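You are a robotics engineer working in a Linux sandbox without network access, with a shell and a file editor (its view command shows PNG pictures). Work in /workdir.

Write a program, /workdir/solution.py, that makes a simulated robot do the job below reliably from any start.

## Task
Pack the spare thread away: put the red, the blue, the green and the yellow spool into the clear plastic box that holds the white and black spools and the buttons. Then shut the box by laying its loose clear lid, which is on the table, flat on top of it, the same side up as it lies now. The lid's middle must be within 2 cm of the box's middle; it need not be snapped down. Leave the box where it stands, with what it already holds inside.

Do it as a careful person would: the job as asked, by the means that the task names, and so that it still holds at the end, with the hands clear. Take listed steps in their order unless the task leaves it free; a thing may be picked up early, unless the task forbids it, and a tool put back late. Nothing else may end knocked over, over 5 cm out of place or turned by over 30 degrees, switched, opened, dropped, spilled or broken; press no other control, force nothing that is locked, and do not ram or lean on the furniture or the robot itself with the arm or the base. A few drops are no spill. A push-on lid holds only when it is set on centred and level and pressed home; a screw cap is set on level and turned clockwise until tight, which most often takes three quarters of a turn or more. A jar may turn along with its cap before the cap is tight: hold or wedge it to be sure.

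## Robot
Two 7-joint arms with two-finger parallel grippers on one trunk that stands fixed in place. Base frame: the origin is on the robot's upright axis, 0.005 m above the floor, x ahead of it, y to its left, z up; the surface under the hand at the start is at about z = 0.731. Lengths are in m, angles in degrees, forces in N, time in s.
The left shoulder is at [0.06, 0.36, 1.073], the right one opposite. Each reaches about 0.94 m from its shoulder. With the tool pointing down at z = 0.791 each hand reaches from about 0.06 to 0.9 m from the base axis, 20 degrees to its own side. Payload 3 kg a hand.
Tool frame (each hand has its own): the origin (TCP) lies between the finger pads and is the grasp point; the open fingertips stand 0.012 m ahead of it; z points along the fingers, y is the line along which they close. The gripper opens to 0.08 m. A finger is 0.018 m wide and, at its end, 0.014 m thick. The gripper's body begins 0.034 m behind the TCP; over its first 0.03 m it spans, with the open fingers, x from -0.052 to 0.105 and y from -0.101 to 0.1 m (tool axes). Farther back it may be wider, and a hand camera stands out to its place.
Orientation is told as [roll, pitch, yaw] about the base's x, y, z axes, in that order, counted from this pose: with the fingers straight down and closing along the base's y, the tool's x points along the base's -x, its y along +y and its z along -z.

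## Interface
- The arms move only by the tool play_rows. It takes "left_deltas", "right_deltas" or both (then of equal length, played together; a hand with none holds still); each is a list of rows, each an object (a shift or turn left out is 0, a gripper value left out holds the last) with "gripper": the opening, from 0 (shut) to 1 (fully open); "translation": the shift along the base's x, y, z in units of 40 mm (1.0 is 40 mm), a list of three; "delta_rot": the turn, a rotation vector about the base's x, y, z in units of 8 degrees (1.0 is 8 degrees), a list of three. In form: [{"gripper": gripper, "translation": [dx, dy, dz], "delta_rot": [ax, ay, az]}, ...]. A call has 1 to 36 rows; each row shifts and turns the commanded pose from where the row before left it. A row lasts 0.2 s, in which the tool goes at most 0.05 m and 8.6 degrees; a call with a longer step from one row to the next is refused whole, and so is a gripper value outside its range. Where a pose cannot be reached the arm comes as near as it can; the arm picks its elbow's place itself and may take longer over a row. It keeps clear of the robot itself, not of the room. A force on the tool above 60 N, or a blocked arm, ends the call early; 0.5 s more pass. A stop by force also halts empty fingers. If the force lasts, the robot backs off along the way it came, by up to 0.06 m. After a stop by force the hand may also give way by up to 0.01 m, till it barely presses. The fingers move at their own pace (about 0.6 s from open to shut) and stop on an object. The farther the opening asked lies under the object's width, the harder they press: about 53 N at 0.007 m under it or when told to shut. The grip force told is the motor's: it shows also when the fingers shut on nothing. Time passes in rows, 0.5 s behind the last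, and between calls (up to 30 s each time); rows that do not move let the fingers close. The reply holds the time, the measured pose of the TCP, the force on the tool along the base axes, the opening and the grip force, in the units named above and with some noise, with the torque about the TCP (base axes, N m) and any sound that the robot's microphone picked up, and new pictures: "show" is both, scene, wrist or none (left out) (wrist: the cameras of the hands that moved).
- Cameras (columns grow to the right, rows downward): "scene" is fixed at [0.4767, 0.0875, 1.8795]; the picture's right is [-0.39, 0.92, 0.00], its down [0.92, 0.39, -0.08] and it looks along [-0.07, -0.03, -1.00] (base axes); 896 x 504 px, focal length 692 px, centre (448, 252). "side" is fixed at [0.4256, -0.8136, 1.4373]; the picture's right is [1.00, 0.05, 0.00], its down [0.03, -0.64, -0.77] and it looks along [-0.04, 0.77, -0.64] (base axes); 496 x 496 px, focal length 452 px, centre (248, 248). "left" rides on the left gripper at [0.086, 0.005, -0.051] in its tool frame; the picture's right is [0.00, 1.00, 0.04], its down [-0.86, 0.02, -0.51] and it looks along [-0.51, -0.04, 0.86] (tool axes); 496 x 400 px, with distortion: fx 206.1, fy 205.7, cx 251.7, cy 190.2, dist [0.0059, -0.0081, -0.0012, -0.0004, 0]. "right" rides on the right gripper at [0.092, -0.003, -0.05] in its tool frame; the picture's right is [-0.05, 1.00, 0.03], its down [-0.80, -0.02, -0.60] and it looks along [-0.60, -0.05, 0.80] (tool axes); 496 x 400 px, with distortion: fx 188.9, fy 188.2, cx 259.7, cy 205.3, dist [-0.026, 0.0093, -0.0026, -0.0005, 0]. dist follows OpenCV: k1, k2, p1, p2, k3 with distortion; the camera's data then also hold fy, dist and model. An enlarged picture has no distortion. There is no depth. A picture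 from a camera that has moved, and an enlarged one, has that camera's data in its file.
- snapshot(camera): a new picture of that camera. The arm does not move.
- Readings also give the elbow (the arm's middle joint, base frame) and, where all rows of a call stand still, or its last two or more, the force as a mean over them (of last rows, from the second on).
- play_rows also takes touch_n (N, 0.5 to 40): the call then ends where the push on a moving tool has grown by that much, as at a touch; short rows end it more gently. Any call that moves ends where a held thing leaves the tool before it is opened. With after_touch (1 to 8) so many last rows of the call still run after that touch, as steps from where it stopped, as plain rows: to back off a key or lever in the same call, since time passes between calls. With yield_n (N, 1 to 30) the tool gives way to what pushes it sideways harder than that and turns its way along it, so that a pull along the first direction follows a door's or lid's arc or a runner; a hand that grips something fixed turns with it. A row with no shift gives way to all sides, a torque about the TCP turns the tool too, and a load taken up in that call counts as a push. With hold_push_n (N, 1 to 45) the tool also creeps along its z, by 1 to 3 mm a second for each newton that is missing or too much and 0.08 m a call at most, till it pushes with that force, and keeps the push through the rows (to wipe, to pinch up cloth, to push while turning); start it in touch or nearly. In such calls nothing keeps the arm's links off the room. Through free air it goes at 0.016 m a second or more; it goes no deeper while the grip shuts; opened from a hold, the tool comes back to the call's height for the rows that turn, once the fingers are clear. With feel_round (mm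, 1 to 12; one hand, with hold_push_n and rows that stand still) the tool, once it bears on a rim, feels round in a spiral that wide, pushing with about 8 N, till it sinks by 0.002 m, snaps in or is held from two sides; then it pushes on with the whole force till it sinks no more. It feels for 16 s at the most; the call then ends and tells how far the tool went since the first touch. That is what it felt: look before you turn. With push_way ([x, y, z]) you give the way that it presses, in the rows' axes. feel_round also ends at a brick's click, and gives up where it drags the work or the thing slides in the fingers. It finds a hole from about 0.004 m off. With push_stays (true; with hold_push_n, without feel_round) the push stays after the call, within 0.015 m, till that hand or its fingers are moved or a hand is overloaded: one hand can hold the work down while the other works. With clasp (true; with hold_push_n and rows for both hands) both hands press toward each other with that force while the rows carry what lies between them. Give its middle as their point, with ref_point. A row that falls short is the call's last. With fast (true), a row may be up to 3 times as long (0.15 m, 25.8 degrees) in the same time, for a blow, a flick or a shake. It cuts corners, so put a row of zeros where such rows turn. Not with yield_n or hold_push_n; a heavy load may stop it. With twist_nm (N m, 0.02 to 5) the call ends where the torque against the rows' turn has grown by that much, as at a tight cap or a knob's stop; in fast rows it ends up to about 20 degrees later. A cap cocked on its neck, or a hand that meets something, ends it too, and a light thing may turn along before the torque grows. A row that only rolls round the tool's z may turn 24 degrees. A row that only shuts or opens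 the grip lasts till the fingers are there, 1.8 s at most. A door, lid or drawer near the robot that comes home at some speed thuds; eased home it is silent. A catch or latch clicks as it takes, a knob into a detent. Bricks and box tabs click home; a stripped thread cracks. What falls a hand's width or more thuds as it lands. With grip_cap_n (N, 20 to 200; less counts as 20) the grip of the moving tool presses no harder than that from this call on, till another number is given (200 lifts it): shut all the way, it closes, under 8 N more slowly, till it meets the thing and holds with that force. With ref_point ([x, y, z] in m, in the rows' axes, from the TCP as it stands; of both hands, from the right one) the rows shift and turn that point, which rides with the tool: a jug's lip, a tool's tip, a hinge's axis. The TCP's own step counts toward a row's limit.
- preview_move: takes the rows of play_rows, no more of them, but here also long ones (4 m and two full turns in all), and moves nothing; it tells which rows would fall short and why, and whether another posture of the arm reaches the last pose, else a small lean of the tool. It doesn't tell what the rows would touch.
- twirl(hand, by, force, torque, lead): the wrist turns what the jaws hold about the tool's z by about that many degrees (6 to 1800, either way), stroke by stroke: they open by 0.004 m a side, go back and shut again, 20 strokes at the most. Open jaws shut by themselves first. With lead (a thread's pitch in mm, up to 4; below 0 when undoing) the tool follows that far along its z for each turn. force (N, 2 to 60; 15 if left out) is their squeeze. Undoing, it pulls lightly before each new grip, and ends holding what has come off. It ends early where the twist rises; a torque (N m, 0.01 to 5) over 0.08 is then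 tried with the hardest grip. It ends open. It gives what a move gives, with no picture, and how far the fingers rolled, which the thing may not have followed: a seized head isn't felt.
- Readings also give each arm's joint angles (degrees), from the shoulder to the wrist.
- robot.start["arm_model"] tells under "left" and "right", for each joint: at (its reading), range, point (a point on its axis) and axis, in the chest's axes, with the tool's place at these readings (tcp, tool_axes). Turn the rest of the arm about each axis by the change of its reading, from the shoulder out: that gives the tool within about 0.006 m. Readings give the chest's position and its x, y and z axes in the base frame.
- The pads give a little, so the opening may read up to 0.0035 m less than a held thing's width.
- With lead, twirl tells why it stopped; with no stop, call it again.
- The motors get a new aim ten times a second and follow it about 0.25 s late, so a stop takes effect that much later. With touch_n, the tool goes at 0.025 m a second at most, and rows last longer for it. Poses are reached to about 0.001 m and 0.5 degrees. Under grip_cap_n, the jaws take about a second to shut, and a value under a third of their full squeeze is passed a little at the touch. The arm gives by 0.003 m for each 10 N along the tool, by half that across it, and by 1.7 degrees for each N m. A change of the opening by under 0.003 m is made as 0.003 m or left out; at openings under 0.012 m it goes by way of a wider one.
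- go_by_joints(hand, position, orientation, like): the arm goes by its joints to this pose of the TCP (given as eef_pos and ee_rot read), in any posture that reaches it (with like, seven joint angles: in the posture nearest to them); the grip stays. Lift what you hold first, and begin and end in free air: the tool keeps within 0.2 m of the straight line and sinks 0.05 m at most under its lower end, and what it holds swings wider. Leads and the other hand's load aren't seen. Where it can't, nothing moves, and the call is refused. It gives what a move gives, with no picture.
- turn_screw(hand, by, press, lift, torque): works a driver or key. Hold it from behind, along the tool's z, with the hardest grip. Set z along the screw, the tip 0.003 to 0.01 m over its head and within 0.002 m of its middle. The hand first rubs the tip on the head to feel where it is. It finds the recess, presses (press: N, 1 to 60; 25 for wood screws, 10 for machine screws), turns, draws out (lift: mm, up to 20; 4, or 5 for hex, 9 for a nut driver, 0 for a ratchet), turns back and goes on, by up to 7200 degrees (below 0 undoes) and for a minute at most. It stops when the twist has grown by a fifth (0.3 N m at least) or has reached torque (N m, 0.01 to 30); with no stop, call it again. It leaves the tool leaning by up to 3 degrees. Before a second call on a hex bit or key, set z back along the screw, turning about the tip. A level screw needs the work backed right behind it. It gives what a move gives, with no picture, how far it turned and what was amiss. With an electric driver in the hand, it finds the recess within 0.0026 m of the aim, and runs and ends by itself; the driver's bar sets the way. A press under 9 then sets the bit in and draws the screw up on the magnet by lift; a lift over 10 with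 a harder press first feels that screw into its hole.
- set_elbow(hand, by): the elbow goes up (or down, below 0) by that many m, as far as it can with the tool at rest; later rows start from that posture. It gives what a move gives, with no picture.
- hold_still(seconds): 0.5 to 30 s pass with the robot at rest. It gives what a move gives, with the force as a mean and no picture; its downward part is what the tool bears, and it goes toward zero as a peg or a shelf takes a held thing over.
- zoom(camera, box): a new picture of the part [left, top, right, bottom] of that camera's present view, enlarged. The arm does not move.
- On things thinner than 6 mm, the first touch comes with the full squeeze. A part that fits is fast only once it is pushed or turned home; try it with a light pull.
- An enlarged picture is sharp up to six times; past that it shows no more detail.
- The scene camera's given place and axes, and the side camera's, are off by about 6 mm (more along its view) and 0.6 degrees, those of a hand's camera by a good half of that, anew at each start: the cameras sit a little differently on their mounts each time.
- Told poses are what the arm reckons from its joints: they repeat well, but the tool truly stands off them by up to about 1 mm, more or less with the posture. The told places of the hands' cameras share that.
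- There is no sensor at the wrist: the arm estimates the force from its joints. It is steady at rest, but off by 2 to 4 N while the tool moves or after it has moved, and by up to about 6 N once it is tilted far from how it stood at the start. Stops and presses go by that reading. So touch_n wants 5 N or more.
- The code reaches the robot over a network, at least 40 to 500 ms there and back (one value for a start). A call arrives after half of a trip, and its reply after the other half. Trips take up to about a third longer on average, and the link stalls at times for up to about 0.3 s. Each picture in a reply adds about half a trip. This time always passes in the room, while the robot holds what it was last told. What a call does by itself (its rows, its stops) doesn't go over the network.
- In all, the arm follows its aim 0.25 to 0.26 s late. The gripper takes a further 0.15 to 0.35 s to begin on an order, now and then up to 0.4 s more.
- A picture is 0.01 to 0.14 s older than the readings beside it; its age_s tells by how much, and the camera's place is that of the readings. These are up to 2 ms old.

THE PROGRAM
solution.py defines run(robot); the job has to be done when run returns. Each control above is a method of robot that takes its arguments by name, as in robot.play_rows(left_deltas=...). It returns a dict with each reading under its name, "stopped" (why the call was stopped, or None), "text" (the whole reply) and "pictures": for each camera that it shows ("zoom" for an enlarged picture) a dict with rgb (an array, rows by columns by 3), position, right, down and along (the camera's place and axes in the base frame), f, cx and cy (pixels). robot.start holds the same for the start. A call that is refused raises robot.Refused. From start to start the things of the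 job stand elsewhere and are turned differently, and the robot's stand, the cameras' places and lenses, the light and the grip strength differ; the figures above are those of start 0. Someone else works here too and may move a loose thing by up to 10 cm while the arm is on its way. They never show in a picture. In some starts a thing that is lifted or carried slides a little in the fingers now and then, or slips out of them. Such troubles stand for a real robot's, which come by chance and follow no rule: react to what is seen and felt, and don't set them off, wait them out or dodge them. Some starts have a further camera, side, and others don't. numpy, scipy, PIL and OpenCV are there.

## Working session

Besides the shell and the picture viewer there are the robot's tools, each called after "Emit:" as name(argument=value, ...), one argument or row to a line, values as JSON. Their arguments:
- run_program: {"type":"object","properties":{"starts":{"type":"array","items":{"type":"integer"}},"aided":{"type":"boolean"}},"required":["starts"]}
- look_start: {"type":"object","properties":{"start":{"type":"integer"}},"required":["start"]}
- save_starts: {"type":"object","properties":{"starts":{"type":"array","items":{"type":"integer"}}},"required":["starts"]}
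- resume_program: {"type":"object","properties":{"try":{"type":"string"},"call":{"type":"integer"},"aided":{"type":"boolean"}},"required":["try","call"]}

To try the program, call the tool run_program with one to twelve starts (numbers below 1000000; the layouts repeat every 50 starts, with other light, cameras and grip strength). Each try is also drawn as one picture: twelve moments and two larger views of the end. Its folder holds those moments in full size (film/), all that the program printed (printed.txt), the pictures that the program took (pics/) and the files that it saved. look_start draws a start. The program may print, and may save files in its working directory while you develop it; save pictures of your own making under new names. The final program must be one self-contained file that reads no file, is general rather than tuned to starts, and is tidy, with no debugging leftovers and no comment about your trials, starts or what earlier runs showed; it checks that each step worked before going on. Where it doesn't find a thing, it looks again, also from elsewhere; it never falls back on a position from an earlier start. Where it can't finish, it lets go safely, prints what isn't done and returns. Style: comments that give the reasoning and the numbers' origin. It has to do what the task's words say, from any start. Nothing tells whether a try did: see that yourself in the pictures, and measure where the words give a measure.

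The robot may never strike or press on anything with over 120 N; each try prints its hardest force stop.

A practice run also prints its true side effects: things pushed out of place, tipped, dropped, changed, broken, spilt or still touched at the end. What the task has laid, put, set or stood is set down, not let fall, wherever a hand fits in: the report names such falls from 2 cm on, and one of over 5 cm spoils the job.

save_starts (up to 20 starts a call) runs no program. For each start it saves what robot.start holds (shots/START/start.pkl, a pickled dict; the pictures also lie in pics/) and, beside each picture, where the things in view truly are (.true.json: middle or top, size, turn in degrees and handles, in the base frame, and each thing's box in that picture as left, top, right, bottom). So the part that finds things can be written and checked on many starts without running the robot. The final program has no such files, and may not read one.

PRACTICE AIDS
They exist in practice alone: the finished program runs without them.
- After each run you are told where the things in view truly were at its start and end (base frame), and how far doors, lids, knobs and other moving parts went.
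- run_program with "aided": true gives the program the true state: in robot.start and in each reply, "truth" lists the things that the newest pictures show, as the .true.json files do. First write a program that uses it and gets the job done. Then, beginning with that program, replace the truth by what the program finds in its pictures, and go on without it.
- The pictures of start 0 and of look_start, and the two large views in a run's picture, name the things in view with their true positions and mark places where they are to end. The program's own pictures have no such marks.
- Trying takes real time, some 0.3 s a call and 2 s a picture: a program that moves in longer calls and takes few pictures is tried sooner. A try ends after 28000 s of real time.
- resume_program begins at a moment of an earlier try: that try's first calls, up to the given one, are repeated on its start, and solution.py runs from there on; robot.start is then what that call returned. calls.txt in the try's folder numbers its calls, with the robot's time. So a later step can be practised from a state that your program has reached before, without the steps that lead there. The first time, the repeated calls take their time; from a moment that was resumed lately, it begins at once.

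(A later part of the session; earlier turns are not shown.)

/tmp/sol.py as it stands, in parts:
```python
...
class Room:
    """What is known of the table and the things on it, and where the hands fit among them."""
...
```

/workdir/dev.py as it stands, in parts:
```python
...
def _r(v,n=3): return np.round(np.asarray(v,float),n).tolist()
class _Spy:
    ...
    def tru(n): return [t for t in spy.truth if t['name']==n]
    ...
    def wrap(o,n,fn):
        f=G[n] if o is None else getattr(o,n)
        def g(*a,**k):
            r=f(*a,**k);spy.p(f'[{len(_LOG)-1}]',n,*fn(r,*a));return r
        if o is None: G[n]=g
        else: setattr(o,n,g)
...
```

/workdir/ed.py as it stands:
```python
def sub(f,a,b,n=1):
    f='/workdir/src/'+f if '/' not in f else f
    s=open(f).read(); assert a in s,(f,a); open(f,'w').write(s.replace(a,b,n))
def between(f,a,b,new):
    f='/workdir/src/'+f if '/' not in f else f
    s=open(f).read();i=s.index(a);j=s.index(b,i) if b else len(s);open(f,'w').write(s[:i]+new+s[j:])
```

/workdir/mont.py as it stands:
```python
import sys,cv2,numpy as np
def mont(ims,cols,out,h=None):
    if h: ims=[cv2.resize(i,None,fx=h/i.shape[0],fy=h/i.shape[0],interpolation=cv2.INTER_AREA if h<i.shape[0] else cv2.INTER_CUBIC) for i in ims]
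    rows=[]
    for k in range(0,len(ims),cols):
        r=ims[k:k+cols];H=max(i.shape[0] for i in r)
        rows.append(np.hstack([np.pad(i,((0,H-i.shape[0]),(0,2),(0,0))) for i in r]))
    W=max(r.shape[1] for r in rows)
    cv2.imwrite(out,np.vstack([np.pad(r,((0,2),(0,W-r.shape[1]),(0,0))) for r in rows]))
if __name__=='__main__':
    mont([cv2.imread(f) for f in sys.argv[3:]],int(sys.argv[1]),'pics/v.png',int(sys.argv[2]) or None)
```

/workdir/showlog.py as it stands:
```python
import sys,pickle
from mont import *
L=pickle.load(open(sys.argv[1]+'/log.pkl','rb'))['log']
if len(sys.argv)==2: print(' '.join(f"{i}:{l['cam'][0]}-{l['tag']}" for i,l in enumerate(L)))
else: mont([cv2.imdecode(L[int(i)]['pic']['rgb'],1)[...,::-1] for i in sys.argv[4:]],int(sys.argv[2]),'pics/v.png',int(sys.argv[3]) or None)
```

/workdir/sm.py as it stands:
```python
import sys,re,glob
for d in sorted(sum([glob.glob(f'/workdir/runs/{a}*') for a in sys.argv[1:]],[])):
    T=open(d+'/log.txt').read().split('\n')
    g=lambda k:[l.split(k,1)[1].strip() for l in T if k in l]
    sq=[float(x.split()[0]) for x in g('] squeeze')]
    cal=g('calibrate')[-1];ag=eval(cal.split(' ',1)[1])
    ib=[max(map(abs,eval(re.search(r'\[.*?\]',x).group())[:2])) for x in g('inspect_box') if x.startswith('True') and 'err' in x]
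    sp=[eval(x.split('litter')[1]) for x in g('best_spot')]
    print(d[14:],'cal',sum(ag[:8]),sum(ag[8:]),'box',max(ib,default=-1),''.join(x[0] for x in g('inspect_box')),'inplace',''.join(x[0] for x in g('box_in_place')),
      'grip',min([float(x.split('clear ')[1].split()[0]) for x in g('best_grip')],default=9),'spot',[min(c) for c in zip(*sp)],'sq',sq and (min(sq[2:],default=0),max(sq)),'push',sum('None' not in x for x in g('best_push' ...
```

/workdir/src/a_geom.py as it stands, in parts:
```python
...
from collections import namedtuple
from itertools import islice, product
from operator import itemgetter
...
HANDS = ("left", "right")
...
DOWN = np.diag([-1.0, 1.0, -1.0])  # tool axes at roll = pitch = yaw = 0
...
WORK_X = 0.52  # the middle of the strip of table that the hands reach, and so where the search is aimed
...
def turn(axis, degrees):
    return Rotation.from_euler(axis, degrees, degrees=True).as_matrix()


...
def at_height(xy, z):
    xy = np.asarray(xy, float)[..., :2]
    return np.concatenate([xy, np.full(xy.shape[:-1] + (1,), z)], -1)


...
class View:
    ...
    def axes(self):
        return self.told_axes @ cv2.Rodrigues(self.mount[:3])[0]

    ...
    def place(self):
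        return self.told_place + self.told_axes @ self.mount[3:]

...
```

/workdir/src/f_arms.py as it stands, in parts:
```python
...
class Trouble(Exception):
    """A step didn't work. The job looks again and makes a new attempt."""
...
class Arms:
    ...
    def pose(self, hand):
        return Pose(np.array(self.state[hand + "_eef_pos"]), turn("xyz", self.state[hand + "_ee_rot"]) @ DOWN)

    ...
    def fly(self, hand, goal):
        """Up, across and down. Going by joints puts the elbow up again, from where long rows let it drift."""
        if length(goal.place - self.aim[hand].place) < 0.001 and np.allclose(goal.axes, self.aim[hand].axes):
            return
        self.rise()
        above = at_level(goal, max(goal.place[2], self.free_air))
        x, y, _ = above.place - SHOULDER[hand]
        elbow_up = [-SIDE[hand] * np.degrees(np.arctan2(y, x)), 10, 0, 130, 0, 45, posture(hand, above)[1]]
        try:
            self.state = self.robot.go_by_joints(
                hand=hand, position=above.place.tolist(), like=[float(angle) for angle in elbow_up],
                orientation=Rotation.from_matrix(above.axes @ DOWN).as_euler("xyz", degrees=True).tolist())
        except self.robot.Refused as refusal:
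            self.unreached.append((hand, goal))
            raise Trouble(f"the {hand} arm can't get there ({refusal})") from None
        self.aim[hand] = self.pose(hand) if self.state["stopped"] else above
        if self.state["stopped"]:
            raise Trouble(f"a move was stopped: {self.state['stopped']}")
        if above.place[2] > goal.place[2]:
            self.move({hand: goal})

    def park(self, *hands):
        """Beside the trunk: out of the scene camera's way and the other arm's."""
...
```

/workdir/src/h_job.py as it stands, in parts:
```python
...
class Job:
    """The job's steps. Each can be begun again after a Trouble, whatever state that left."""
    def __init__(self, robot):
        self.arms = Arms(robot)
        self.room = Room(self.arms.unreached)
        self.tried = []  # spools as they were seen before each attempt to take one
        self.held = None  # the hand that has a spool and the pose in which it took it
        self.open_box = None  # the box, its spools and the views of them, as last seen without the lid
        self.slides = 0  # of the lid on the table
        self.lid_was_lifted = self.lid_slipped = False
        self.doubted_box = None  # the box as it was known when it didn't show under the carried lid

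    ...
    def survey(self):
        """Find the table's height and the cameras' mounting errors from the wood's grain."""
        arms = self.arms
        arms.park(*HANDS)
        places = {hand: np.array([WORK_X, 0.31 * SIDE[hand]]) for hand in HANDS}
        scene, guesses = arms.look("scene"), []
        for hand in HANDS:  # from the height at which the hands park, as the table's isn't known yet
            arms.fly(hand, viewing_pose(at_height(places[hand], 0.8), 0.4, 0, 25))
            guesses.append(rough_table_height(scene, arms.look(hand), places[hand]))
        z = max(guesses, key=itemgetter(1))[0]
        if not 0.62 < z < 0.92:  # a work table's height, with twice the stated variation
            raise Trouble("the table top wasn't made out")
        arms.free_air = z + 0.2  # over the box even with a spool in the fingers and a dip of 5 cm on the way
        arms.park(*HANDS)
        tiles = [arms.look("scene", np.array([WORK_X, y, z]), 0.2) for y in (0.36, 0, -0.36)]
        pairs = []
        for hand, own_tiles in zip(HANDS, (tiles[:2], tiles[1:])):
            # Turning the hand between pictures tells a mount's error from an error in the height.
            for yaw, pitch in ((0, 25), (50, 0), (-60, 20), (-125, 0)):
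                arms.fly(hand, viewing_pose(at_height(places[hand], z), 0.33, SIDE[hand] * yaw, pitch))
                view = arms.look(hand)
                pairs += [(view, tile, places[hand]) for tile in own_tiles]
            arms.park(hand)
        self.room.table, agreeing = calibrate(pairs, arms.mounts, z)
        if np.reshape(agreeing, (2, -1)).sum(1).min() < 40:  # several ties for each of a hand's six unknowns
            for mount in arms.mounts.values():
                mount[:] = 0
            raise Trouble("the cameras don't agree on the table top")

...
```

Emit:
run_program(
  starts=[44,94,32,18,21],
  aided=true,
)

```text
start 44: the program ran to its end; ended at 196 s after 107 calls; force stops 0; side effects: none; picture: runs/036_start44/film.png
truly, at the start (base frame, m): thread spool middle [0.55, 0.185, 0.767], turned 50.0 degrees; clear sewing box middle [0.63, -0.075, 0.779], turned 70.0 degrees; thread spool middle [0.622, 0.359, 0.767], turned -10.0 degrees; thread spool middle [0.615, 0.317, 0.767], turned -73.0 degrees; thread spool middle [0.69, 0.23, 0.767], turned -145.0 degrees; sewing box lid middle [0.641, -0.41, 0.747], turned -83.0 degrees; thread spool middle [0.649, -0.122, 0.771], turned 70.0 degrees; thread spool middle [0.611, -0.068, 0.771], turned 70.0 degrees; coat button middle [0.672, -0.043, 0.748], turned 70.0 degrees; coat button middle [0.631, -0.029, 0.748], turned 70.0 degrees; coat button middle [0.682, -0.013, 0.748], turned 70.0 degrees; coat button middle [0.641, 0.001, 0.748], turned 70.0 degrees; scrap circuit board middle [0.784, 0.367, 0.748], turned -76.0 degrees; scrap tray middle [0.797, 0.313, 0.757], turned -76.0 degrees; scrap circuit board middle [0.797, 0.314, 0.748], turned -76.0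 degrees; cleaning brush middle [0.882, -0.034, 0.751], turned 16.0 degrees
truly, at the end (base frame, m): thread spool middle [0.55, 0.185, 0.767], turned 50.0 degrees; clear sewing box middle [0.629, -0.075, 0.779], turned 71.0 degrees; thread spool middle [0.622, 0.359, 0.767], turned -10.0 degrees; thread spool middle [0.615, 0.317, 0.767], turned -73.0 degrees; thread spool middle [0.69, 0.23, 0.767], turned -145.0 degrees; sewing box lid middle [0.624, -0.073, 0.817], turned -108.0 degrees; pen middle [0.18, 0.844, 0.931], turned -6.0 degrees
truly, parts that move: kitchen scale tare button slides from 0 (shut) to 2 (open) mm: -0 at the start, -0 to -0 on the way, -0 at the end; multimeter dial turns from 0 (shut) to 100 (open) degrees: 0 at the start, 0 to 0 on the way, 0 at the end

start 94: the program ran to its end; ended at 215 s after 111 calls; force stops 0; side effects: none; picture: runs/036_start94/film.png
truly, at the start (base frame, m): thread spool middle [0.55, 0.184, 0.767], turned 50.0 degrees; clear sewing box middle [0.63, -0.075, 0.779], turned 70.0 degrees; thread spool middle [0.622, 0.359, 0.767], turned -10.0 degrees; thread spool middle [0.615, 0.316, 0.767], turned -73.0 degrees; thread spool middle [0.69, 0.23, 0.767], turned -145.0 degrees; sewing box lid middle [0.641, -0.41, 0.747], turned -83.0 degrees; thread spool middle [0.649, -0.122, 0.771], turned 70.0 degrees; thread spool middle [0.611, -0.068, 0.771], turned 70.0 degrees; scrap circuit board middle [0.784, 0.367, 0.748], turned -76.0 degrees; scrap tray middle [0.797, 0.313, 0.757], turned -76.0 degrees; scrap circuit board middle [0.797, 0.314, 0.748], turned -76.0 degrees; coat button middle [0.631, -0.029, 0.748], turned 70.0 degrees; coat button middle [0.672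, -0.043, 0.748], turned 70.0 degrees; scrap circuit board middle [0.81, 0.261, 0.748], turned -76.0 degrees; coat button middle [0.641, 0.001, 0.748], turned 70.0 degrees; coat button middle [0.682, -0.013, 0.748], turned 70.0 degrees
truly, at the end (base frame, m): thread spool middle [0.55, 0.184, 0.767], turned 50.0 degrees; clear sewing box middle [0.629, -0.075, 0.779], turned 71.0 degrees; thread spool middle [0.622, 0.359, 0.767], turned -10.0 degrees; thread spool middle [0.615, 0.316, 0.767], turned -73.0 degrees; thread spool middle [0.69, 0.23, 0.767], turned -145.0 degrees; sewing box lid middle [0.624, -0.073, 0.817], turned -108.0 degrees
truly, parts that move: multimeter dial turns from 0 (shut) to 100 (open) degrees: 0 at the start, 0 to 0 on the way, 0 at the end

start 32: the program ran to its end; ended at 210 s after 111 calls; force stops 0; side effects: none; picture: runs/036_start32/film.png
truly, at the start (base frame, m): thread spool middle [0.474, 0.449, 0.832], turned -163.0 degrees; clear sewing box middle [0.548, -0.08, 0.847], turned 81.0 degrees; thread spool middle [0.515, 0.102, 0.832], turned -38.0 degrees; thread spool middle [0.623, 0.444, 0.832], turned 39.0 degrees; thread spool middle [0.579, 0.246, 0.832], turned -112.0 degrees; sewing box lid middle [0.556, -0.466, 0.812], turned -85.0 degrees; thread spool middle [0.578, -0.128, 0.837], turned 81.0 degrees; thread spool middle [0.527, -0.077, 0.837], turned 81.0 degrees; coat button middle [0.545, 0.004, 0.813], turned 81.0 degrees; coat button middle [0.587, -0.038, 0.813], turned 81.0 degrees; coat button middle [0.54, -0.03, 0.813], turned 81.0 degrees; coat button middle [0.593, -0.003, 0.813], turned 81.0 degrees
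truly, at the end (base frame, m): thread spool middle [0.474, 0.449, 0.832], turned -163.0 degrees; clear sewing box middle [0.551, -0.08, 0.847], turned 83.0 degrees; thread spool middle [0.515, 0.102, 0.832], turned -38.0 degrees; thread spool middle [0.623, 0.444, 0.832], turned 39.0 degrees; thread spool middle [0.579, 0.246, 0.832], turned -112.0 degrees; sewing box lid middle [0.552, -0.08, 0.888], turned -98.0 degrees; pen middle [0.059, 0.906, 1.015], turned 5.0 degrees
truly, parts that move: multimeter dial turns from 0 (shut) to 100 (open) degrees: 0 at the start, 0 to 0 on the way, 0 at the end
Looking again: the left arm can't get there (it found no way there; nothing moved)

start 18: the program ran to its end; ended at 193 s after 109 calls; force stops 0; side effects: none; picture: runs/036_start18/film.png
truly, at the start (base frame, m): thread spool middle [0.53, 0.124, 0.823], turned 70.0 degrees; clear sewing box middle [0.673, 0.082, 0.834], turned -87.0 degrees; thread spool middle [0.546, 0.388, 0.823], turned -172.0 degrees; thread spool middle [0.561, 0.446, 0.823], turned 27.0 degrees; thread spool middle [0.662, 0.378, 0.823], turned -68.0 degrees; sewing box lid middle [0.581, -0.441, 0.8], turned -87.0 degrees; thread spool middle [0.634, 0.122, 0.828], turned -87.0 degrees; coat button middle [0.645, 0.0, 0.801], turned -87.0 degrees; coat button middle [0.692, 0.002, 0.801], turned -87.0 degrees; coat button middle [0.643, 0.034, 0.801], turned -87.0 degrees; thread spool middle [0.693, 0.083, 0.828], turned -87.0 degrees; coat button middle [0.69, 0.036, 0.801], turned -87.0 degrees
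truly, at the end (base frame, m): thread spool middle [0.53, 0.124, 0.823], turned 70.0 degrees; clear sewing box middle [0.673, 0.082, 0.834], turned -87.0 degrees; thread spool middle [0.546, 0.388, 0.823], turned -172.0 degrees; thread spool middle [0.561, 0.446, 0.823], turned 27.0 degrees; thread spool middle [0.662, 0.378, 0.823], turned -68.0 degrees; sewing box lid middle [0.67, 0.082, 0.876], turned -87.0 degrees
truly, parts that move: multimeter dial turns from 0 (shut) to 100 (open) degrees: 0 at the start, 0 to 0 on the way, 0 at the end

start 21: the program ran to its end; ended at 261 s after 133 calls; force stops 0; side effects: none; picture: runs/036_start21/film.png
truly, at the start (base frame, m): thread spool middle [0.412, 0.357, 0.76], turned -101.0 degrees; clear sewing box middle [0.51, -0.098, 0.772], turned -85.0 degrees; thread spool middle [0.432, 0.144, 0.76], turned 29.0 degrees; thread spool middle [0.408, 0.241, 0.76], turned 119.0 degrees; thread spool middle [0.561, 0.39, 0.76], turned -114.0 degrees; sewing box lid middle [0.42, -0.393, 0.74], turned -92.0 degrees; thread spool middle [0.53, -0.096, 0.763], turned -85.0 degrees; coat button middle [0.528, -0.14, 0.741], turned -85.0 degrees; thread spool middle [0.473, -0.062, 0.763], turned -85.0 degrees; coat button middle [0.531, -0.172, 0.741], turned -85.0 degrees; cleaning brush middle [0.708, -0.046, 0.743], turned 8.0 degrees; small steel dish middle [0.752, -0.139, 0.749], turned -105.0 degrees; coat button middle [0.485, -0.143, 0.741], turned -85.0 degrees; coat button middle [0.487, -0.175, 0.741], turned -85.0 degrees; scrap circuit board middle [0.684, 0.375, 0.74], turned -86.0 degrees; scrap tray middle [0.688, 0.32, 0.75], turned -86.0 degrees
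truly, at the end (base frame, m): thread spool middle [0.412, 0.357, 0.76], turned -101.0 degrees; clear sewing box middle [0.51, -0.098, 0.772], turned -85.0 degrees; thread spool middle [0.432, 0.144, 0.76], turned 29.0 degrees; thread spool middle [0.408, 0.241, 0.76], turned 119.0 degrees; thread spool middle [0.561, 0.39, 0.76], turned -114.0 degrees; sewing box lid middle [0.506, -0.098, 0.81], turned -84.0 degrees
truly, parts that move: multimeter dial turns from 0 (shut) to 100 (open) degrees: 0 at the start, 0 to 0 on the way, 0 at the end; kitchen scale tare button slides from 0 (shut) to 2 (open) mm: -0 at the start, -0 to -0 on the way, -0 at the end
```

```bash
cd /workdir && python sm.py 036 | cut -c1-200; for d in runs/036*; do grep -B1 -E "lid_around" $d/log.txt | grep -o "outlines \[[0-9.]*" | cut -d[ -f2 | tr '\n' ' '; echo -n "| "; done; echo; grep -E "feel|squeeze" runs/036_start44/log.txt | cut -c1-120 | sed -n '1,7p;16,18p'; grep -E "best_push|lid_path" runs/036_start32/log.txt; sed -n '52,66p' runs/036_start32/calls.txt | cut -c1-220; python showlog.py runs/036_start44 4 300 20 21 22 23 >/dev/null
```

```text
036_start18 cal 405 540 box 1.2 T inplace T grip 9 spot [] sq (13.7, 22.6) push 0 lid ['[-2.0, 0.0, 0.0]'] match 0.97
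036_start21 cal 753 688 box 0.7 T inplace FT grip 9 spot [] sq (16.1, 21.4) push 1 lid ['[-4.0, 0.0, 2.0]'] match 0.97
036_start32 cal 735 427 box 0.4 T inplace FFT grip 9 spot [] sq (15.3, 21.3) push 0 lid ['[0.0, 0.0, 2.0]'] match 0.93
036_start44 cal 407 127 box 0.4 T inplace T grip 9 spot [] sq (15.4, 23.3) push 0 lid ['[-6.0, 2.0, 2.0]'] match 0.98
036_start94 cal 336 224 box 1.3 T inplace FFT grip 9 spot [] sq (13.8, 21.1) push 0 lid ['[-4.0, -0.0, 2.0]'] match 0.97
0.94 0.84 0.99 | 0.96 0.84 0.97 | 0.82 0.7 0.8 | 0.94 0.84 0.99 | 0.91 0.76 0.95 | 
71|127.9 [23] feel l [-0.6, 0.6, 3.7] [0.5, -1.3, -0.8] 0.0
74|139.4 [23] feel r [-0.6, 0.4, 4.8] [-0.1, -0.7, 3.4] 0.08
77|144.1 [23] squeeze 11.4 [-3.0, 11.0, 4.0] [3.0, -11.0, -2.0]
78|145.0 [23] squeeze 14.0 [-4.0, 14.0, 5.0] [4.0, -13.0, -2.0]
79|145.9 [23] squeeze 15.4 [-5.0, 16.0, 6.0] [4.0, -14.0, -2.0]
80|146.8 [23] squeeze 17.9 [-6.0, 18.0, 7.0] [5.0, -16.0, -2.0]
81|147.7 [23] squeeze 19.8 [-7.0, 20.0, 8.0] [6.0, -19.0, -2.0]
90|163.8 [23] squeeze 16.3 [4.0, 16.0, -1.0] [-2.0, -16.0, -3.0]
91|165.5 [23] squeeze 15.4 [3.0, 16.0, 2.0] [-2.0, -15.0, -2.0]
92|167.1 [23] squeeze 16.6 [4.0, 16.0, 0.0] [-3.0, -16.0, -1.0]
57|105.4 [20] best_push 0.006 None
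82|158.2 [24] lid_path [0.556, -0.466] [0.553, -0.325] [0.548, -0.08] -14 0.0 fault 0.006 far True
52 102.5 s hold_still
53 102.7 s zoom
54 104.2 s go_by_joints
55 105.4 s hold_still
56 105.6 s zoom
57 107.6 s play_rows
58 110.4 s go_by_joints
59 112.1 s play_rows
60 116.9 s go_by_joints
61 118.2 s play_rows
62 119.5 s hold_still
63 119.7 s zoom
64 121.0 s hold_still
65 121.2 s zoom
66 123.4 s play_rows
```

View /workdir/pics/v.png

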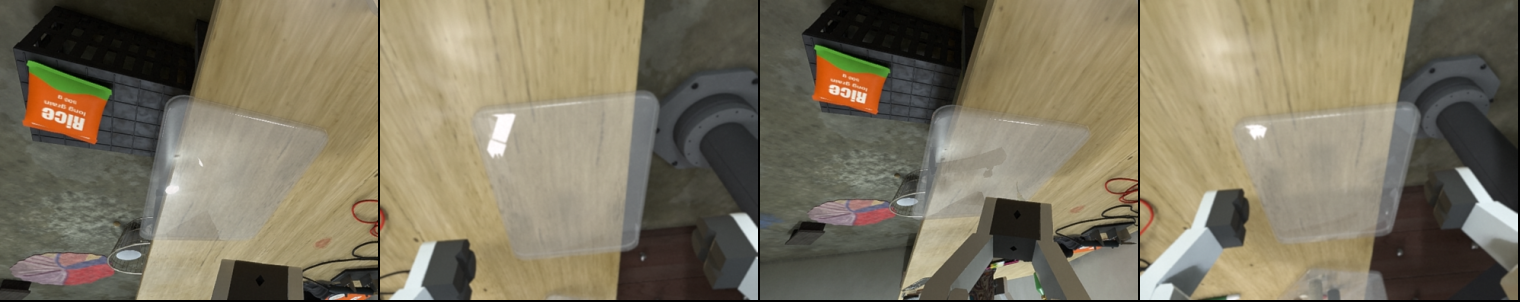

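```bash
cd /workdir; sed -n '98,112p' runs/036_start32/calls.txt | cut -c1-200; tail -5 runs/036_start32/log.txt | cut -c1-160; grep -h -E "rough|calibrate" runs/036_start{44,94,18}/log.txt; grep -n "def survey" -A32 src/h_job.py | head -5; grep -n "def stretched_pose" -A8 src/g_plan.py
```

```text
98 186.7 s zoom
99 189.0 s play_rows
100 190.9 s play_rows
101 193.8 s play_rows
102 195.3 s play_rows
103 197.8 s go_by_joints
104 199.8 s go_by_joints
105 201.1 s hold_still
106 201.3 s zoom
107 203.0 s go_by_joints
108 204.3 s hold_still
109 204.5 s zoom
110 209.8 s go_by_joints
97|184.9 [26] box_in_place False
99|186.5 [27] box_in_place True
110|204.3 outlines [0.8, 0.29, 0.27] ('err', [-0.2, 0.4, 0.8, -5.7])
110|204.3 [29] lid_around ('err', [-0.2, 0.4, 0.8, -5.7]) [0.0, 0.0, 2.0]
111|209.8 END cpu 18
6|10.8 [1] rough_table_height [0.74, 0.505]
9|15.7 [2] rough_table_height [0.677, 0.327]
40|63.4 [13] calibrate 0.7426 [68, 51, 40, 34, 62, 42, 64, 46, 9, 9, 10, 32, 12, 22, 12, 21]
6|10.6 [1] rough_table_height [0.735, 0.473]
9|16.0 [2] rough_table_height [0.705, 0.294]
40|69.3 [13] calibrate 0.7423 [83, 19, 53, 12, 71, 19, 72, 7, 16, 33, 30, 32, 21, 38, 42, 12]
6|9.9 [1] rough_table_height [0.802, 0.433]
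9|15.2 [2] rough_table_height [0.805, 0.413]
40|60.7 [13] calibrate 0.7951 [66, 41, 57, 33, 61, 38, 60, 49, 62, 66, 77, 77, 57, 62, 73, 66]
19:    def survey(self):
20-        """Find the table's height and the cameras' mounting errors from the wood's grain."""
21-        arms = self.arms
22-        arms.park(*HANDS)
23-        places = {hand: np.array([WORK_X, 0.31 * SIDE[hand]]) for hand in HANDS}
33:def stretched_pose(lid, out):
34-    """The like at side 0 with a corner of the shut fingers, 12 mm short of the lid's rounding. With its camera swung
35-    away from the box and its wrist toward the shoulder, the left hand gains about 0.1 m. Any more lean would lift
36-    that corner over half the lid's height or bring the gripper's body down to the table."""
37-    axes = turn("z", lid.yaw) @ turn("x", -20) @ turn("y", 8) @ tool_axes(200)
38-    contact = at_height(lid.centre + turn2(lid.yaw) @ (lid.half + [out, -CORNER * lid.size - 0.012]), lid.foot)
39-    return Pose(contact - axes @ [-0.009, -0.014, 0.012], axes)
40-
41-
```

View /workdir/runs/036_start32/film.png

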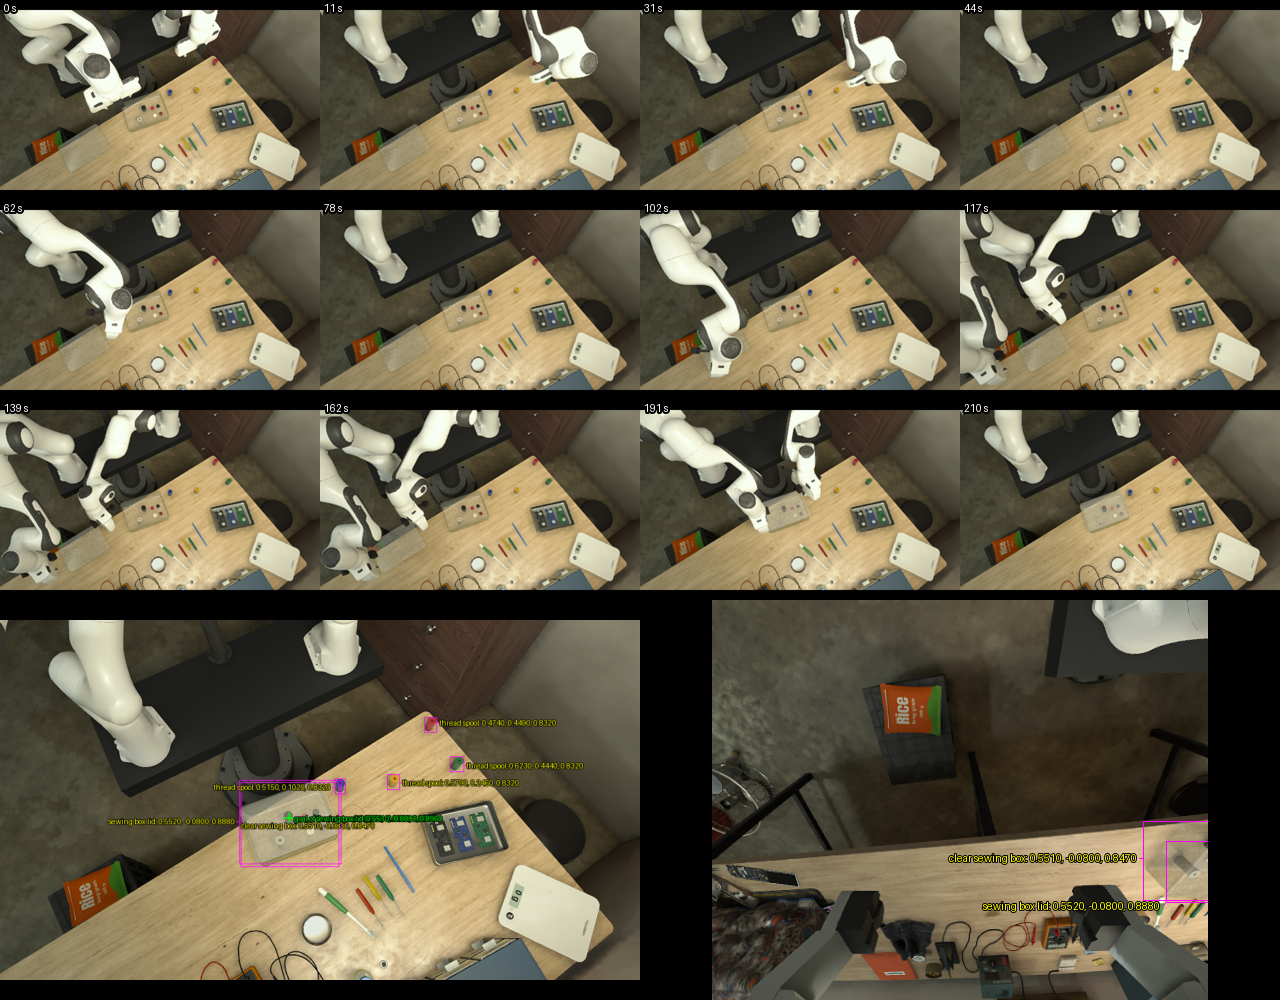

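```bash
cd /workdir && head -12 runs/036_start32/log.txt | cut -c1-150; echo; head -9 runs/032_start32/log.txt | cut -c1-150; awk '{printf "%s:%s:%s ", $1,$2,substr($4,1,4)}' runs/036_start32/calls.txt | cut -c1-800; echo;  awk '{printf "%s:%s:%s ", $1,$2,substr($4,1,4)}' runs/032_start32/calls.txt | cut -c1-800; grep -l "can't get there" runs/0[1-3]*/printed.txt
```

```text
0|0 [-1] __init__ None
6|11.3 [1] rough_table_height [0.803, 0.619]
9|17.1 [2] rough_table_height [0.819, 0.379]
40|69.7 [13] calibrate 0.8072 [115, 79, 100, 70, 108, 80, 87, 96, 17, 63, 12, 110, 17, 82, 26, 100]
41|69.7 outlines [0.49, 0.38, 0.27] ('err', [-7.0, 2.0, -1.0, -11.0])
43|69.7 outlines [0.49, 0.38, 0.27] ('err', [-7.0, 2.0, -1.0, -11.0])
49|90.3 outlines [0.95, 0.37, 0.35] ('err', [0.5, 0.5, 0.5, -3.0])
49|90.3 [17] inspect_box True ('err', [-0.2, 0.4, -0.2, -2.8]) -(0.528,-0.077)e1 -(0.578,-0.127)e1 0.0512 [0.05] 1249 [[0.807, 0.887]]
51|96.7 outlines [0.66, 0.61, 0.38] ('err', [0.0, 1.0, 1.0, -5.7])
57|105.4 outlines [0.93, 0.37, 0.32] ('err', [0.0, -0.5, 1.0, -8.7])
57|105.4 [20] find_lid ('err', [0.4, 0.3, -0.2, -2.6])
57|105.4 [20] best_push 0.006 None

0|0 [-1] __init__ None
6|10.8 [1] rough_table_height [0.803, 0.617]
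9|16.4 [2] rough_table_height [0.819, 0.382]
40|66.5 [13] calibrate 0.8068 [112, 78, 100, 70, 110, 80, 80, 88, 15, 64, 12, 106, 16, 86, 25, 91]
41|66.5 outlines [0.49, 0.38, 0.27] ('err', [-7.0, 2.0, -1.0, -11.0])
47|86.3 outlines [0.96, 0.38, 0.35] ('err', [0.5, 0.5, -1.0, -3.0])
47|86.3 [16] inspect_box True ('err', [0.1, 0.4, -0.2, -2.9]) -(0.528,-0.076)e1 -(0.578,-0.127)e1 0.0502 [0.05] 1266 [[0.807, 0.887]]
49|94.4 outlines [0.66, 0.62, 0.37] ('err', [0.0, 1.0, 1.0, -5.8])
55|103.5 outlines [0.95, 0.38, 0.32] ('err', [0.0, -0.5, 1.0, -8.8])
1:3.0:go_b 2:6.1:go_b 3:6.4:zoom 4:10.1:go_b 5:11.3:hold 6:11.6:zoom 7:15.8:go_b 8:17.1:hold 9:17.3:zoom 10:21.5:go_b 11:25.1:go_b 12:25.3:zoom 13:25.7:zoom 14:26.0:zoom 15:29.7:go_b 16:30.9:hold 17:31.1:zoom 18:33.4:go_b 19:34.6:hold 20:34.9:zoom 21:38.1:go_b 22:39.4:hold 23:39.6:zoom 24:42.8:go_b 25:44.0:hold 26:44.2:zoom 27:48.0:go_b 28:51.5:go_b 29:52.7:hold 30:52.9:zoom 31:56.0:go_b 32:57.2:hold 33:57.4:zoom 34:60.8:go_b 35:62.1:hold 36:62.3:zoom 37:65.3:go_b 38:66.5:hold 39:66.7:zoom 40:69.7:go_b 41:73.6:zoom 42:77.7:zoom 43:86.0:go_b 44:87.2:hold 45:87.5:zoom 46:89.0:go_b 47:90.3:hold 48:90.5:zoom 49:96.7:go_b 50:97.0:zoom 51:101.3:go_b 52:102.5:hold 53:102.7:zoom 54:104.2:go_b 55:105.4:hold 56:105.6:zoom 57:107.6:play 58:110.4:go_b 59:112.1:play 60:116.9:go_b 61:118.2:play 62:119.5

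1:2.9:go_b 2:6.1:go_b 3:6.4:zoom 4:9.5:go_b 5:10.8:hold 6:11.0:zoom 7:15.1:go_b 8:16.4:hold 9:16.6:zoom 10:20.5:go_b 11:23.5:go_b 12:23.7:zoom 13:24.2:zoom 14:24.5:zoom 15:28.2:go_b 16:29.4:hold 17:29.6:zoom 18:32.7:go_b 19:33.9:hold 20:34.2:zoom 21:37.4:go_b 22:38.6:hold 23:38.9:zoom 24:41.8:go_b 25:43.1:hold 26:43.3:zoom 27:46.3:go_b 28:49.1:go_b 29:50.3:hold 30:50.5:zoom 31:52.9:go_b 32:54.1:hold 33:54.3:zoom 34:57.6:go_b 35:58.8:hold 36:59.0:zoom 37:62.0:go_b 38:63.2:hold 39:63.5:zoom 40:66.5:go_b 41:72.1:zoom 42:81.4:go_b 43:82.6:hold 44:82.8:zoom 45:85.1:go_b 46:86.3:hold 47:86.6:zoom 48:94.4:go_b 49:94.6:zoom 50:99.3:go_b 51:100.5:hold 52:100.8:zoom 53:102.3:go_b 54:103.5:hold 55:103.7:zoom 56:106.1:play 57:108.8:go_b 58:110.7:play 59:115.2:go_b 60:116.5:play 61:117.8:hold 62:118.0:
runs/015_start20/printed.txt
runs/022_start116/printed.txt
runs/022_start122/printed.txt
runs/022_start124/printed.txt
runs/028_start32/printed.txt
runs/036_start32/printed.txt
```

```bash
cd /workdir && python - <<'E'
from ed import *
between('f_arms.py','''        try:
            self.state = self.robot.go_by_joints(''','''        self.aim[hand] = self.pose(hand) if self.state["stopped"] else above''','''        for _ in range(2):  # the robot's search for a way doesn't always find one at once
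            try:
                self.state = self.robot.go_by_joints(
                    hand=hand, position=above.place.tolist(), like=[float(angle) for angle in elbow_up],
                    orientation=Rotation.from_matrix(above.axes @ DOWN).as_euler("xyz", degrees=True).tolist())
                break
            except self.robot.Refused as refusal:
                reason = str(refusal)
        else:
            self.unreached.append((hand, goal))
            raise Trouble(f"the {hand} arm can't get there ({reason})")
''')
sub('a_geom.py','import islice, product','import cycle, islice, product')
sub('h_job.py','''        self.tried = []  #''','''        self.survey_x = cycle(WORK_X + np.array([0, 0.12, -0.08]))  # a survey that fails is repeated elsewhere
        self.tried = []  #''')
sub('h_job.py','''        arms = self.arms
        arms.park(*HANDS)
        places = {hand: np.array([WORK_X, 0.31''','''        arms, x = self.arms, next(self.survey_x)
        arms.park(*HANDS)
        places = {hand: np.array([x, 0.31''')
sub('h_job.py','np.array([WORK_X, y, z]), 0.2)','np.array([x, y, z]), 0.2)')
E
cat > hook_far.py <<'E'
    Room.missing=lambda m:[]
    _in=Job.__init__
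    def init(j,r):
        _in(j,r);next(j.survey_x)
        if tru('clear sewing box')[0]['centre'][0]<.55: next(j.survey_x)
    Job.__init__=init
    def lidinfo(r,j,l,i):
        a=j.arms;T=spy.r.snapshot(camera='right')['truth'];t=[t for t in T if t['name']=='sewing box lid'];R=turn('z',l.yaw)
        return ['INFO',t and (_r((t[0]['centre']-at_height(l.centre,l.foot+.0045))@R*1000,0),round((t[0]['yaw']-l.yaw+90)%180-90,1),t[0]['tilt'])]+[(_r((a.pose(h).place-a.aim[h].place)@R*1000,1),_r(Rotation.from_matrix(a.pose(h).axes@a.aim[h].axes.T).as_rotvec(degrees=True)@R,1)) for h in HANDS]
    wrap(Job,'squeeze',lidinfo)
E
./build.sh dev hook_far.py
```

```text
(no output)
```

Emit:
run_program(
  starts=[144,121],
  aided=true,
)

```text
start 144: the program ran to its end; ended at 204 s after 126 calls; force stops 0; side effects: none; picture: runs/037_start144/film.png
truly, at the start (base frame, m): thread spool middle [0.55, 0.185, 0.767], turned 50.0 degrees; clear sewing box middle [0.63, -0.075, 0.779], turned 70.0 degrees; thread spool middle [0.622, 0.359, 0.767], turned -10.0 degrees; thread spool middle [0.615, 0.317, 0.767], turned -73.0 degrees; thread spool middle [0.69, 0.23, 0.767], turned -145.0 degrees; sewing box lid middle [0.641, -0.41, 0.747], turned -83.0 degrees; thread spool middle [0.649, -0.122, 0.771], turned 70.0 degrees; thread spool middle [0.611, -0.068, 0.771], turned 70.0 degrees; coat button middle [0.672, -0.043, 0.748], turned 70.0 degrees; coat button middle [0.631, -0.029, 0.748], turned 70.0 degrees; coat button middle [0.682, -0.013, 0.748], turned 70.0 degrees; coat button middle [0.641, 0.001, 0.748], turned 70.0 degrees; scrap circuit board middle [0.784, 0.367, 0.748], turned -76.0 degrees; scrap tray middle [0.797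, 0.313, 0.757], turned -76.0 degrees; scrap circuit board middle [0.797, 0.314, 0.748], turned -76.0 degrees; scrap circuit board middle [0.81, 0.262, 0.748], turned -76.0 degrees
truly, at the end (base frame, m): thread spool middle [0.55, 0.185, 0.767], turned 50.0 degrees; clear sewing box middle [0.63, -0.075, 0.779], turned 71.0 degrees; thread spool middle [0.622, 0.359, 0.767], turned -10.0 degrees; thread spool middle [0.615, 0.317, 0.767], turned -73.0 degrees; thread spool middle [0.69, 0.23, 0.767], turned -145.0 degrees; sewing box lid middle [0.626, -0.072, 0.818], turned -107.0 degrees
truly, parts that move: multimeter dial turns from 0 (shut) to 100 (open) degrees: 0 at the start, 0 to 0 on the way, 0 at the end
Looking again: the left arm can't get there (it found no way there; nothing moved)

start 121: the program ran to its end; ended at 232 s after 139 calls; force stops 0; side effects: none; picture: runs/037_start121/film.png
truly, at the start (base frame, m): thread spool middle [0.412, 0.357, 0.76], turned -101.0 degrees; clear sewing box middle [0.51, -0.098, 0.772], turned -85.0 degrees; thread spool middle [0.432, 0.144, 0.76], turned 29.0 degrees; thread spool middle [0.408, 0.241, 0.76], turned 119.0 degrees; thread spool middle [0.561, 0.39, 0.76], turned -114.0 degrees; sewing box lid middle [0.42, -0.393, 0.74], turned -92.0 degrees; thread spool middle [0.53, -0.096, 0.763], turned -85.0 degrees; coat button middle [0.531, -0.172, 0.741], turned -85.0 degrees; coat button middle [0.528, -0.14, 0.741], turned -85.0 degrees; coat button middle [0.487, -0.175, 0.741], turned -85.0 degrees; coat button middle [0.485, -0.143, 0.741], turned -85.0 degrees; black test lead plug middle [0.699, -0.33, 0.772], turned -92.0 degrees; thread spool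 middle [0.473, -0.062, 0.763], turned -85.0 degrees; red test lead plug middle [0.698, -0.361, 0.772], turned -92.0 degrees; small steel dish middle [0.752, -0.139, 0.749], turned -105.0 degrees; cleaning brush middle [0.708, -0.046, 0.743], turned 8.0 degrees
truly, at the end (base frame, m): thread spool middle [0.412, 0.357, 0.76], turned -101.0 degrees; clear sewing box middle [0.511, -0.096, 0.772], turned -84.0 degrees; thread spool middle [0.432, 0.144, 0.76], turned 29.0 degrees; thread spool middle [0.408, 0.241, 0.76], turned 119.0 degrees; thread spool middle [0.561, 0.39, 0.76], turned -114.0 degrees; sewing box lid middle [0.503, -0.097, 0.81], turned -84.0 degrees
truly, parts that move: multimeter dial turns from 0 (shut) to 100 (open) degrees: 0 at the start, 0 to 0 on the way, 0 at the end; kitchen scale tare button slides from 0 (shut) to 2 (open) mm: -0 at the start, -0 to -0 on the way, -0 at the end
```

```bash
cd /workdir && for d in $(ls -dt runs/* | head -2); do echo $d; grep -E "rough|calibrate" $d/log.txt; grep INFO $d/log.txt | sed 's/.*INFO//' | sed -n '1p;3,8p;12p;$p'; done
```

```text
runs/037_start121
6|9.7 [1] rough_table_height [0.731, 0.441]
9|15.0 [2] rough_table_height [0.742, 0.416]
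40|60.6 [13] calibrate 0.736 [100, 64, 85, 44, 101, 57, 103, 63, 28, 91, 38, 105, 28, 91, 41, 58]
 ([1.0, -0.0, -0.0], np.float64(-0.0), 0) ([3.9, 0.0, 0.3], [0.1, -0.6, -0.2]) ([-4.9, -1.1, 1.1], [-0.3, 0.5, -0.0])
 ([1.0, -1.0, -0.0], np.float64(-0.0), 0) ([5.4, -0.2, 0.4], [0.2, -0.8, -0.2]) ([-6.3, -1.4, 1.3], [-0.4, 0.6, -0.0])
 ([1.0, -1.0, 1.0], np.float64(-0.0), 0) ([6.1, 0.1, 0.5], [0.2, -0.9, -0.2]) ([-7.2, -1.3, 2.2], [-0.4, 0.7, -0.0])
 ([2.0, -1.0, -3.0], np.float64(-0.0), 1) ([6.5, -1.1, -3.2], [0.2, -1.2, -0.1]) ([-6.2, -1.9, 1.9], [-0.5, 0.6, -0.1])
 ([3.0, -1.0, -3.0], np.float64(0.4), 1) ([6.7, -0.6, -3.3], [0.4, -1.1, -0.2]) ([-6.0, -1.3, 1.7], [-0.3, 0.7, -0.2])
 ([3.0, -1.0, -3.0], np.float64(-0.3), 1) ([6.8, -1.0, -3.0], [0.5, -1.0, -0.3]) ([-5.7, -1.4, 1.5], [-0.5, 0.6, -0.2])
 ([3.0, 3.0, -3.0], np.float64(1.1), 1) ([6.8, -1.6, -2.8], [-0.0, -1.0, -0.2]) ([-5.5, -0.4, 1.4], [-0.2, 0.5, 0.8])
 ([4.0, 2.0, -3.0], np.float64(0.6), 1) ([7.5, -2.9, -2.2], [0.0, -0.9, -0.2]) ([-4.9, -1.0, 0.4], [0.1, 0.1, 0.6])
 ([4.0, 2.0, -4.0], np.float64(1.1), 1) ([7.2, -1.6, -2.0], [0.0, -0.9, -0.2]) ([-4.7, -1.1, -0.3], [-0.1, 0.2, 0.6])
runs/037_start144
9|10.9 [2] rough_table_height [0.742, 0.368]
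12|16.8 [3] rough_table_height [0.738, 0.303]
43|65.8 [14] calibrate 0.7428 [35, 29, 32, 40, 30, 33, 44, 44, 2, 13, 0, 20, 1, 11, 0, 22]
 ([-0.0, -2.0, -0.0], np.float64(0.4), 0) ([2.8, -0.7, 0.6], [0.2, -0.1, -0.0]) ([-5.8, -0.5, 1.5], [-0.2, 0.5, 0.2])
 ([-0.0, -2.0, 1.0], np.float64(0.4), 0) ([3.6, -0.9, 0.8], [0.3, -0.3, -0.0]) ([-7.9, -0.1, 1.9], [-0.2, 0.6, 0.1])
 ([-0.0, -2.0, 1.0], np.float64(0.4), 0) ([4.2, -0.9, 0.8], [0.3, -0.3, -0.0]) ([-8.8, -0.6, 1.9], [-0.2, 0.7, 0.2])
 ([-0.0, -2.0, 1.0], np.float64(0.4), 0) ([5.1, -1.9, 0.2], [0.3, -0.5, -0.1]) ([-10.1, -0.1, 2.0], [-0.2, 0.7, 0.1])
 ([1.0, -1.0, -1.0], np.float64(0.4), 1) ([6.2, -1.5, -3.7], [0.4, -0.7, 0.1]) ([-8.2, -0.0, 2.3], [-0.3, 0.7, 0.3])
 ([1.0, -1.0, -1.0], np.float64(0.8), 1) ([6.6, -1.6, -3.6], [0.5, -0.5, 0.1]) ([-8.1, 0.1, 2.2], [-0.2, 0.8, 0.2])
 ([2.0, -1.0, -1.0], np.float64(0.1), 1) ([7.1, -2.0, -2.7], [0.3, -0.5, 0.0]) ([-7.7, -0.4, 1.7], [-0.6, 0.4, 0.2])
 ([4.0, -1.0, -2.0], np.float64(1.6), 1) ([8.0, -1.9, -0.9], [0.2, -0.4, 0.7]) ([-6.2, -2.1, -0.0], [-0.0, 0.4, 1.0])
 ([4.0, 0.0, -3.0], np.float64(1.5), 2) ([8.1, -0.5, 0.1], [0.2, -0.0, 0.9]) ([-6.0, -2.2, -1.2], [0.1, 0.6, 1.1])
```

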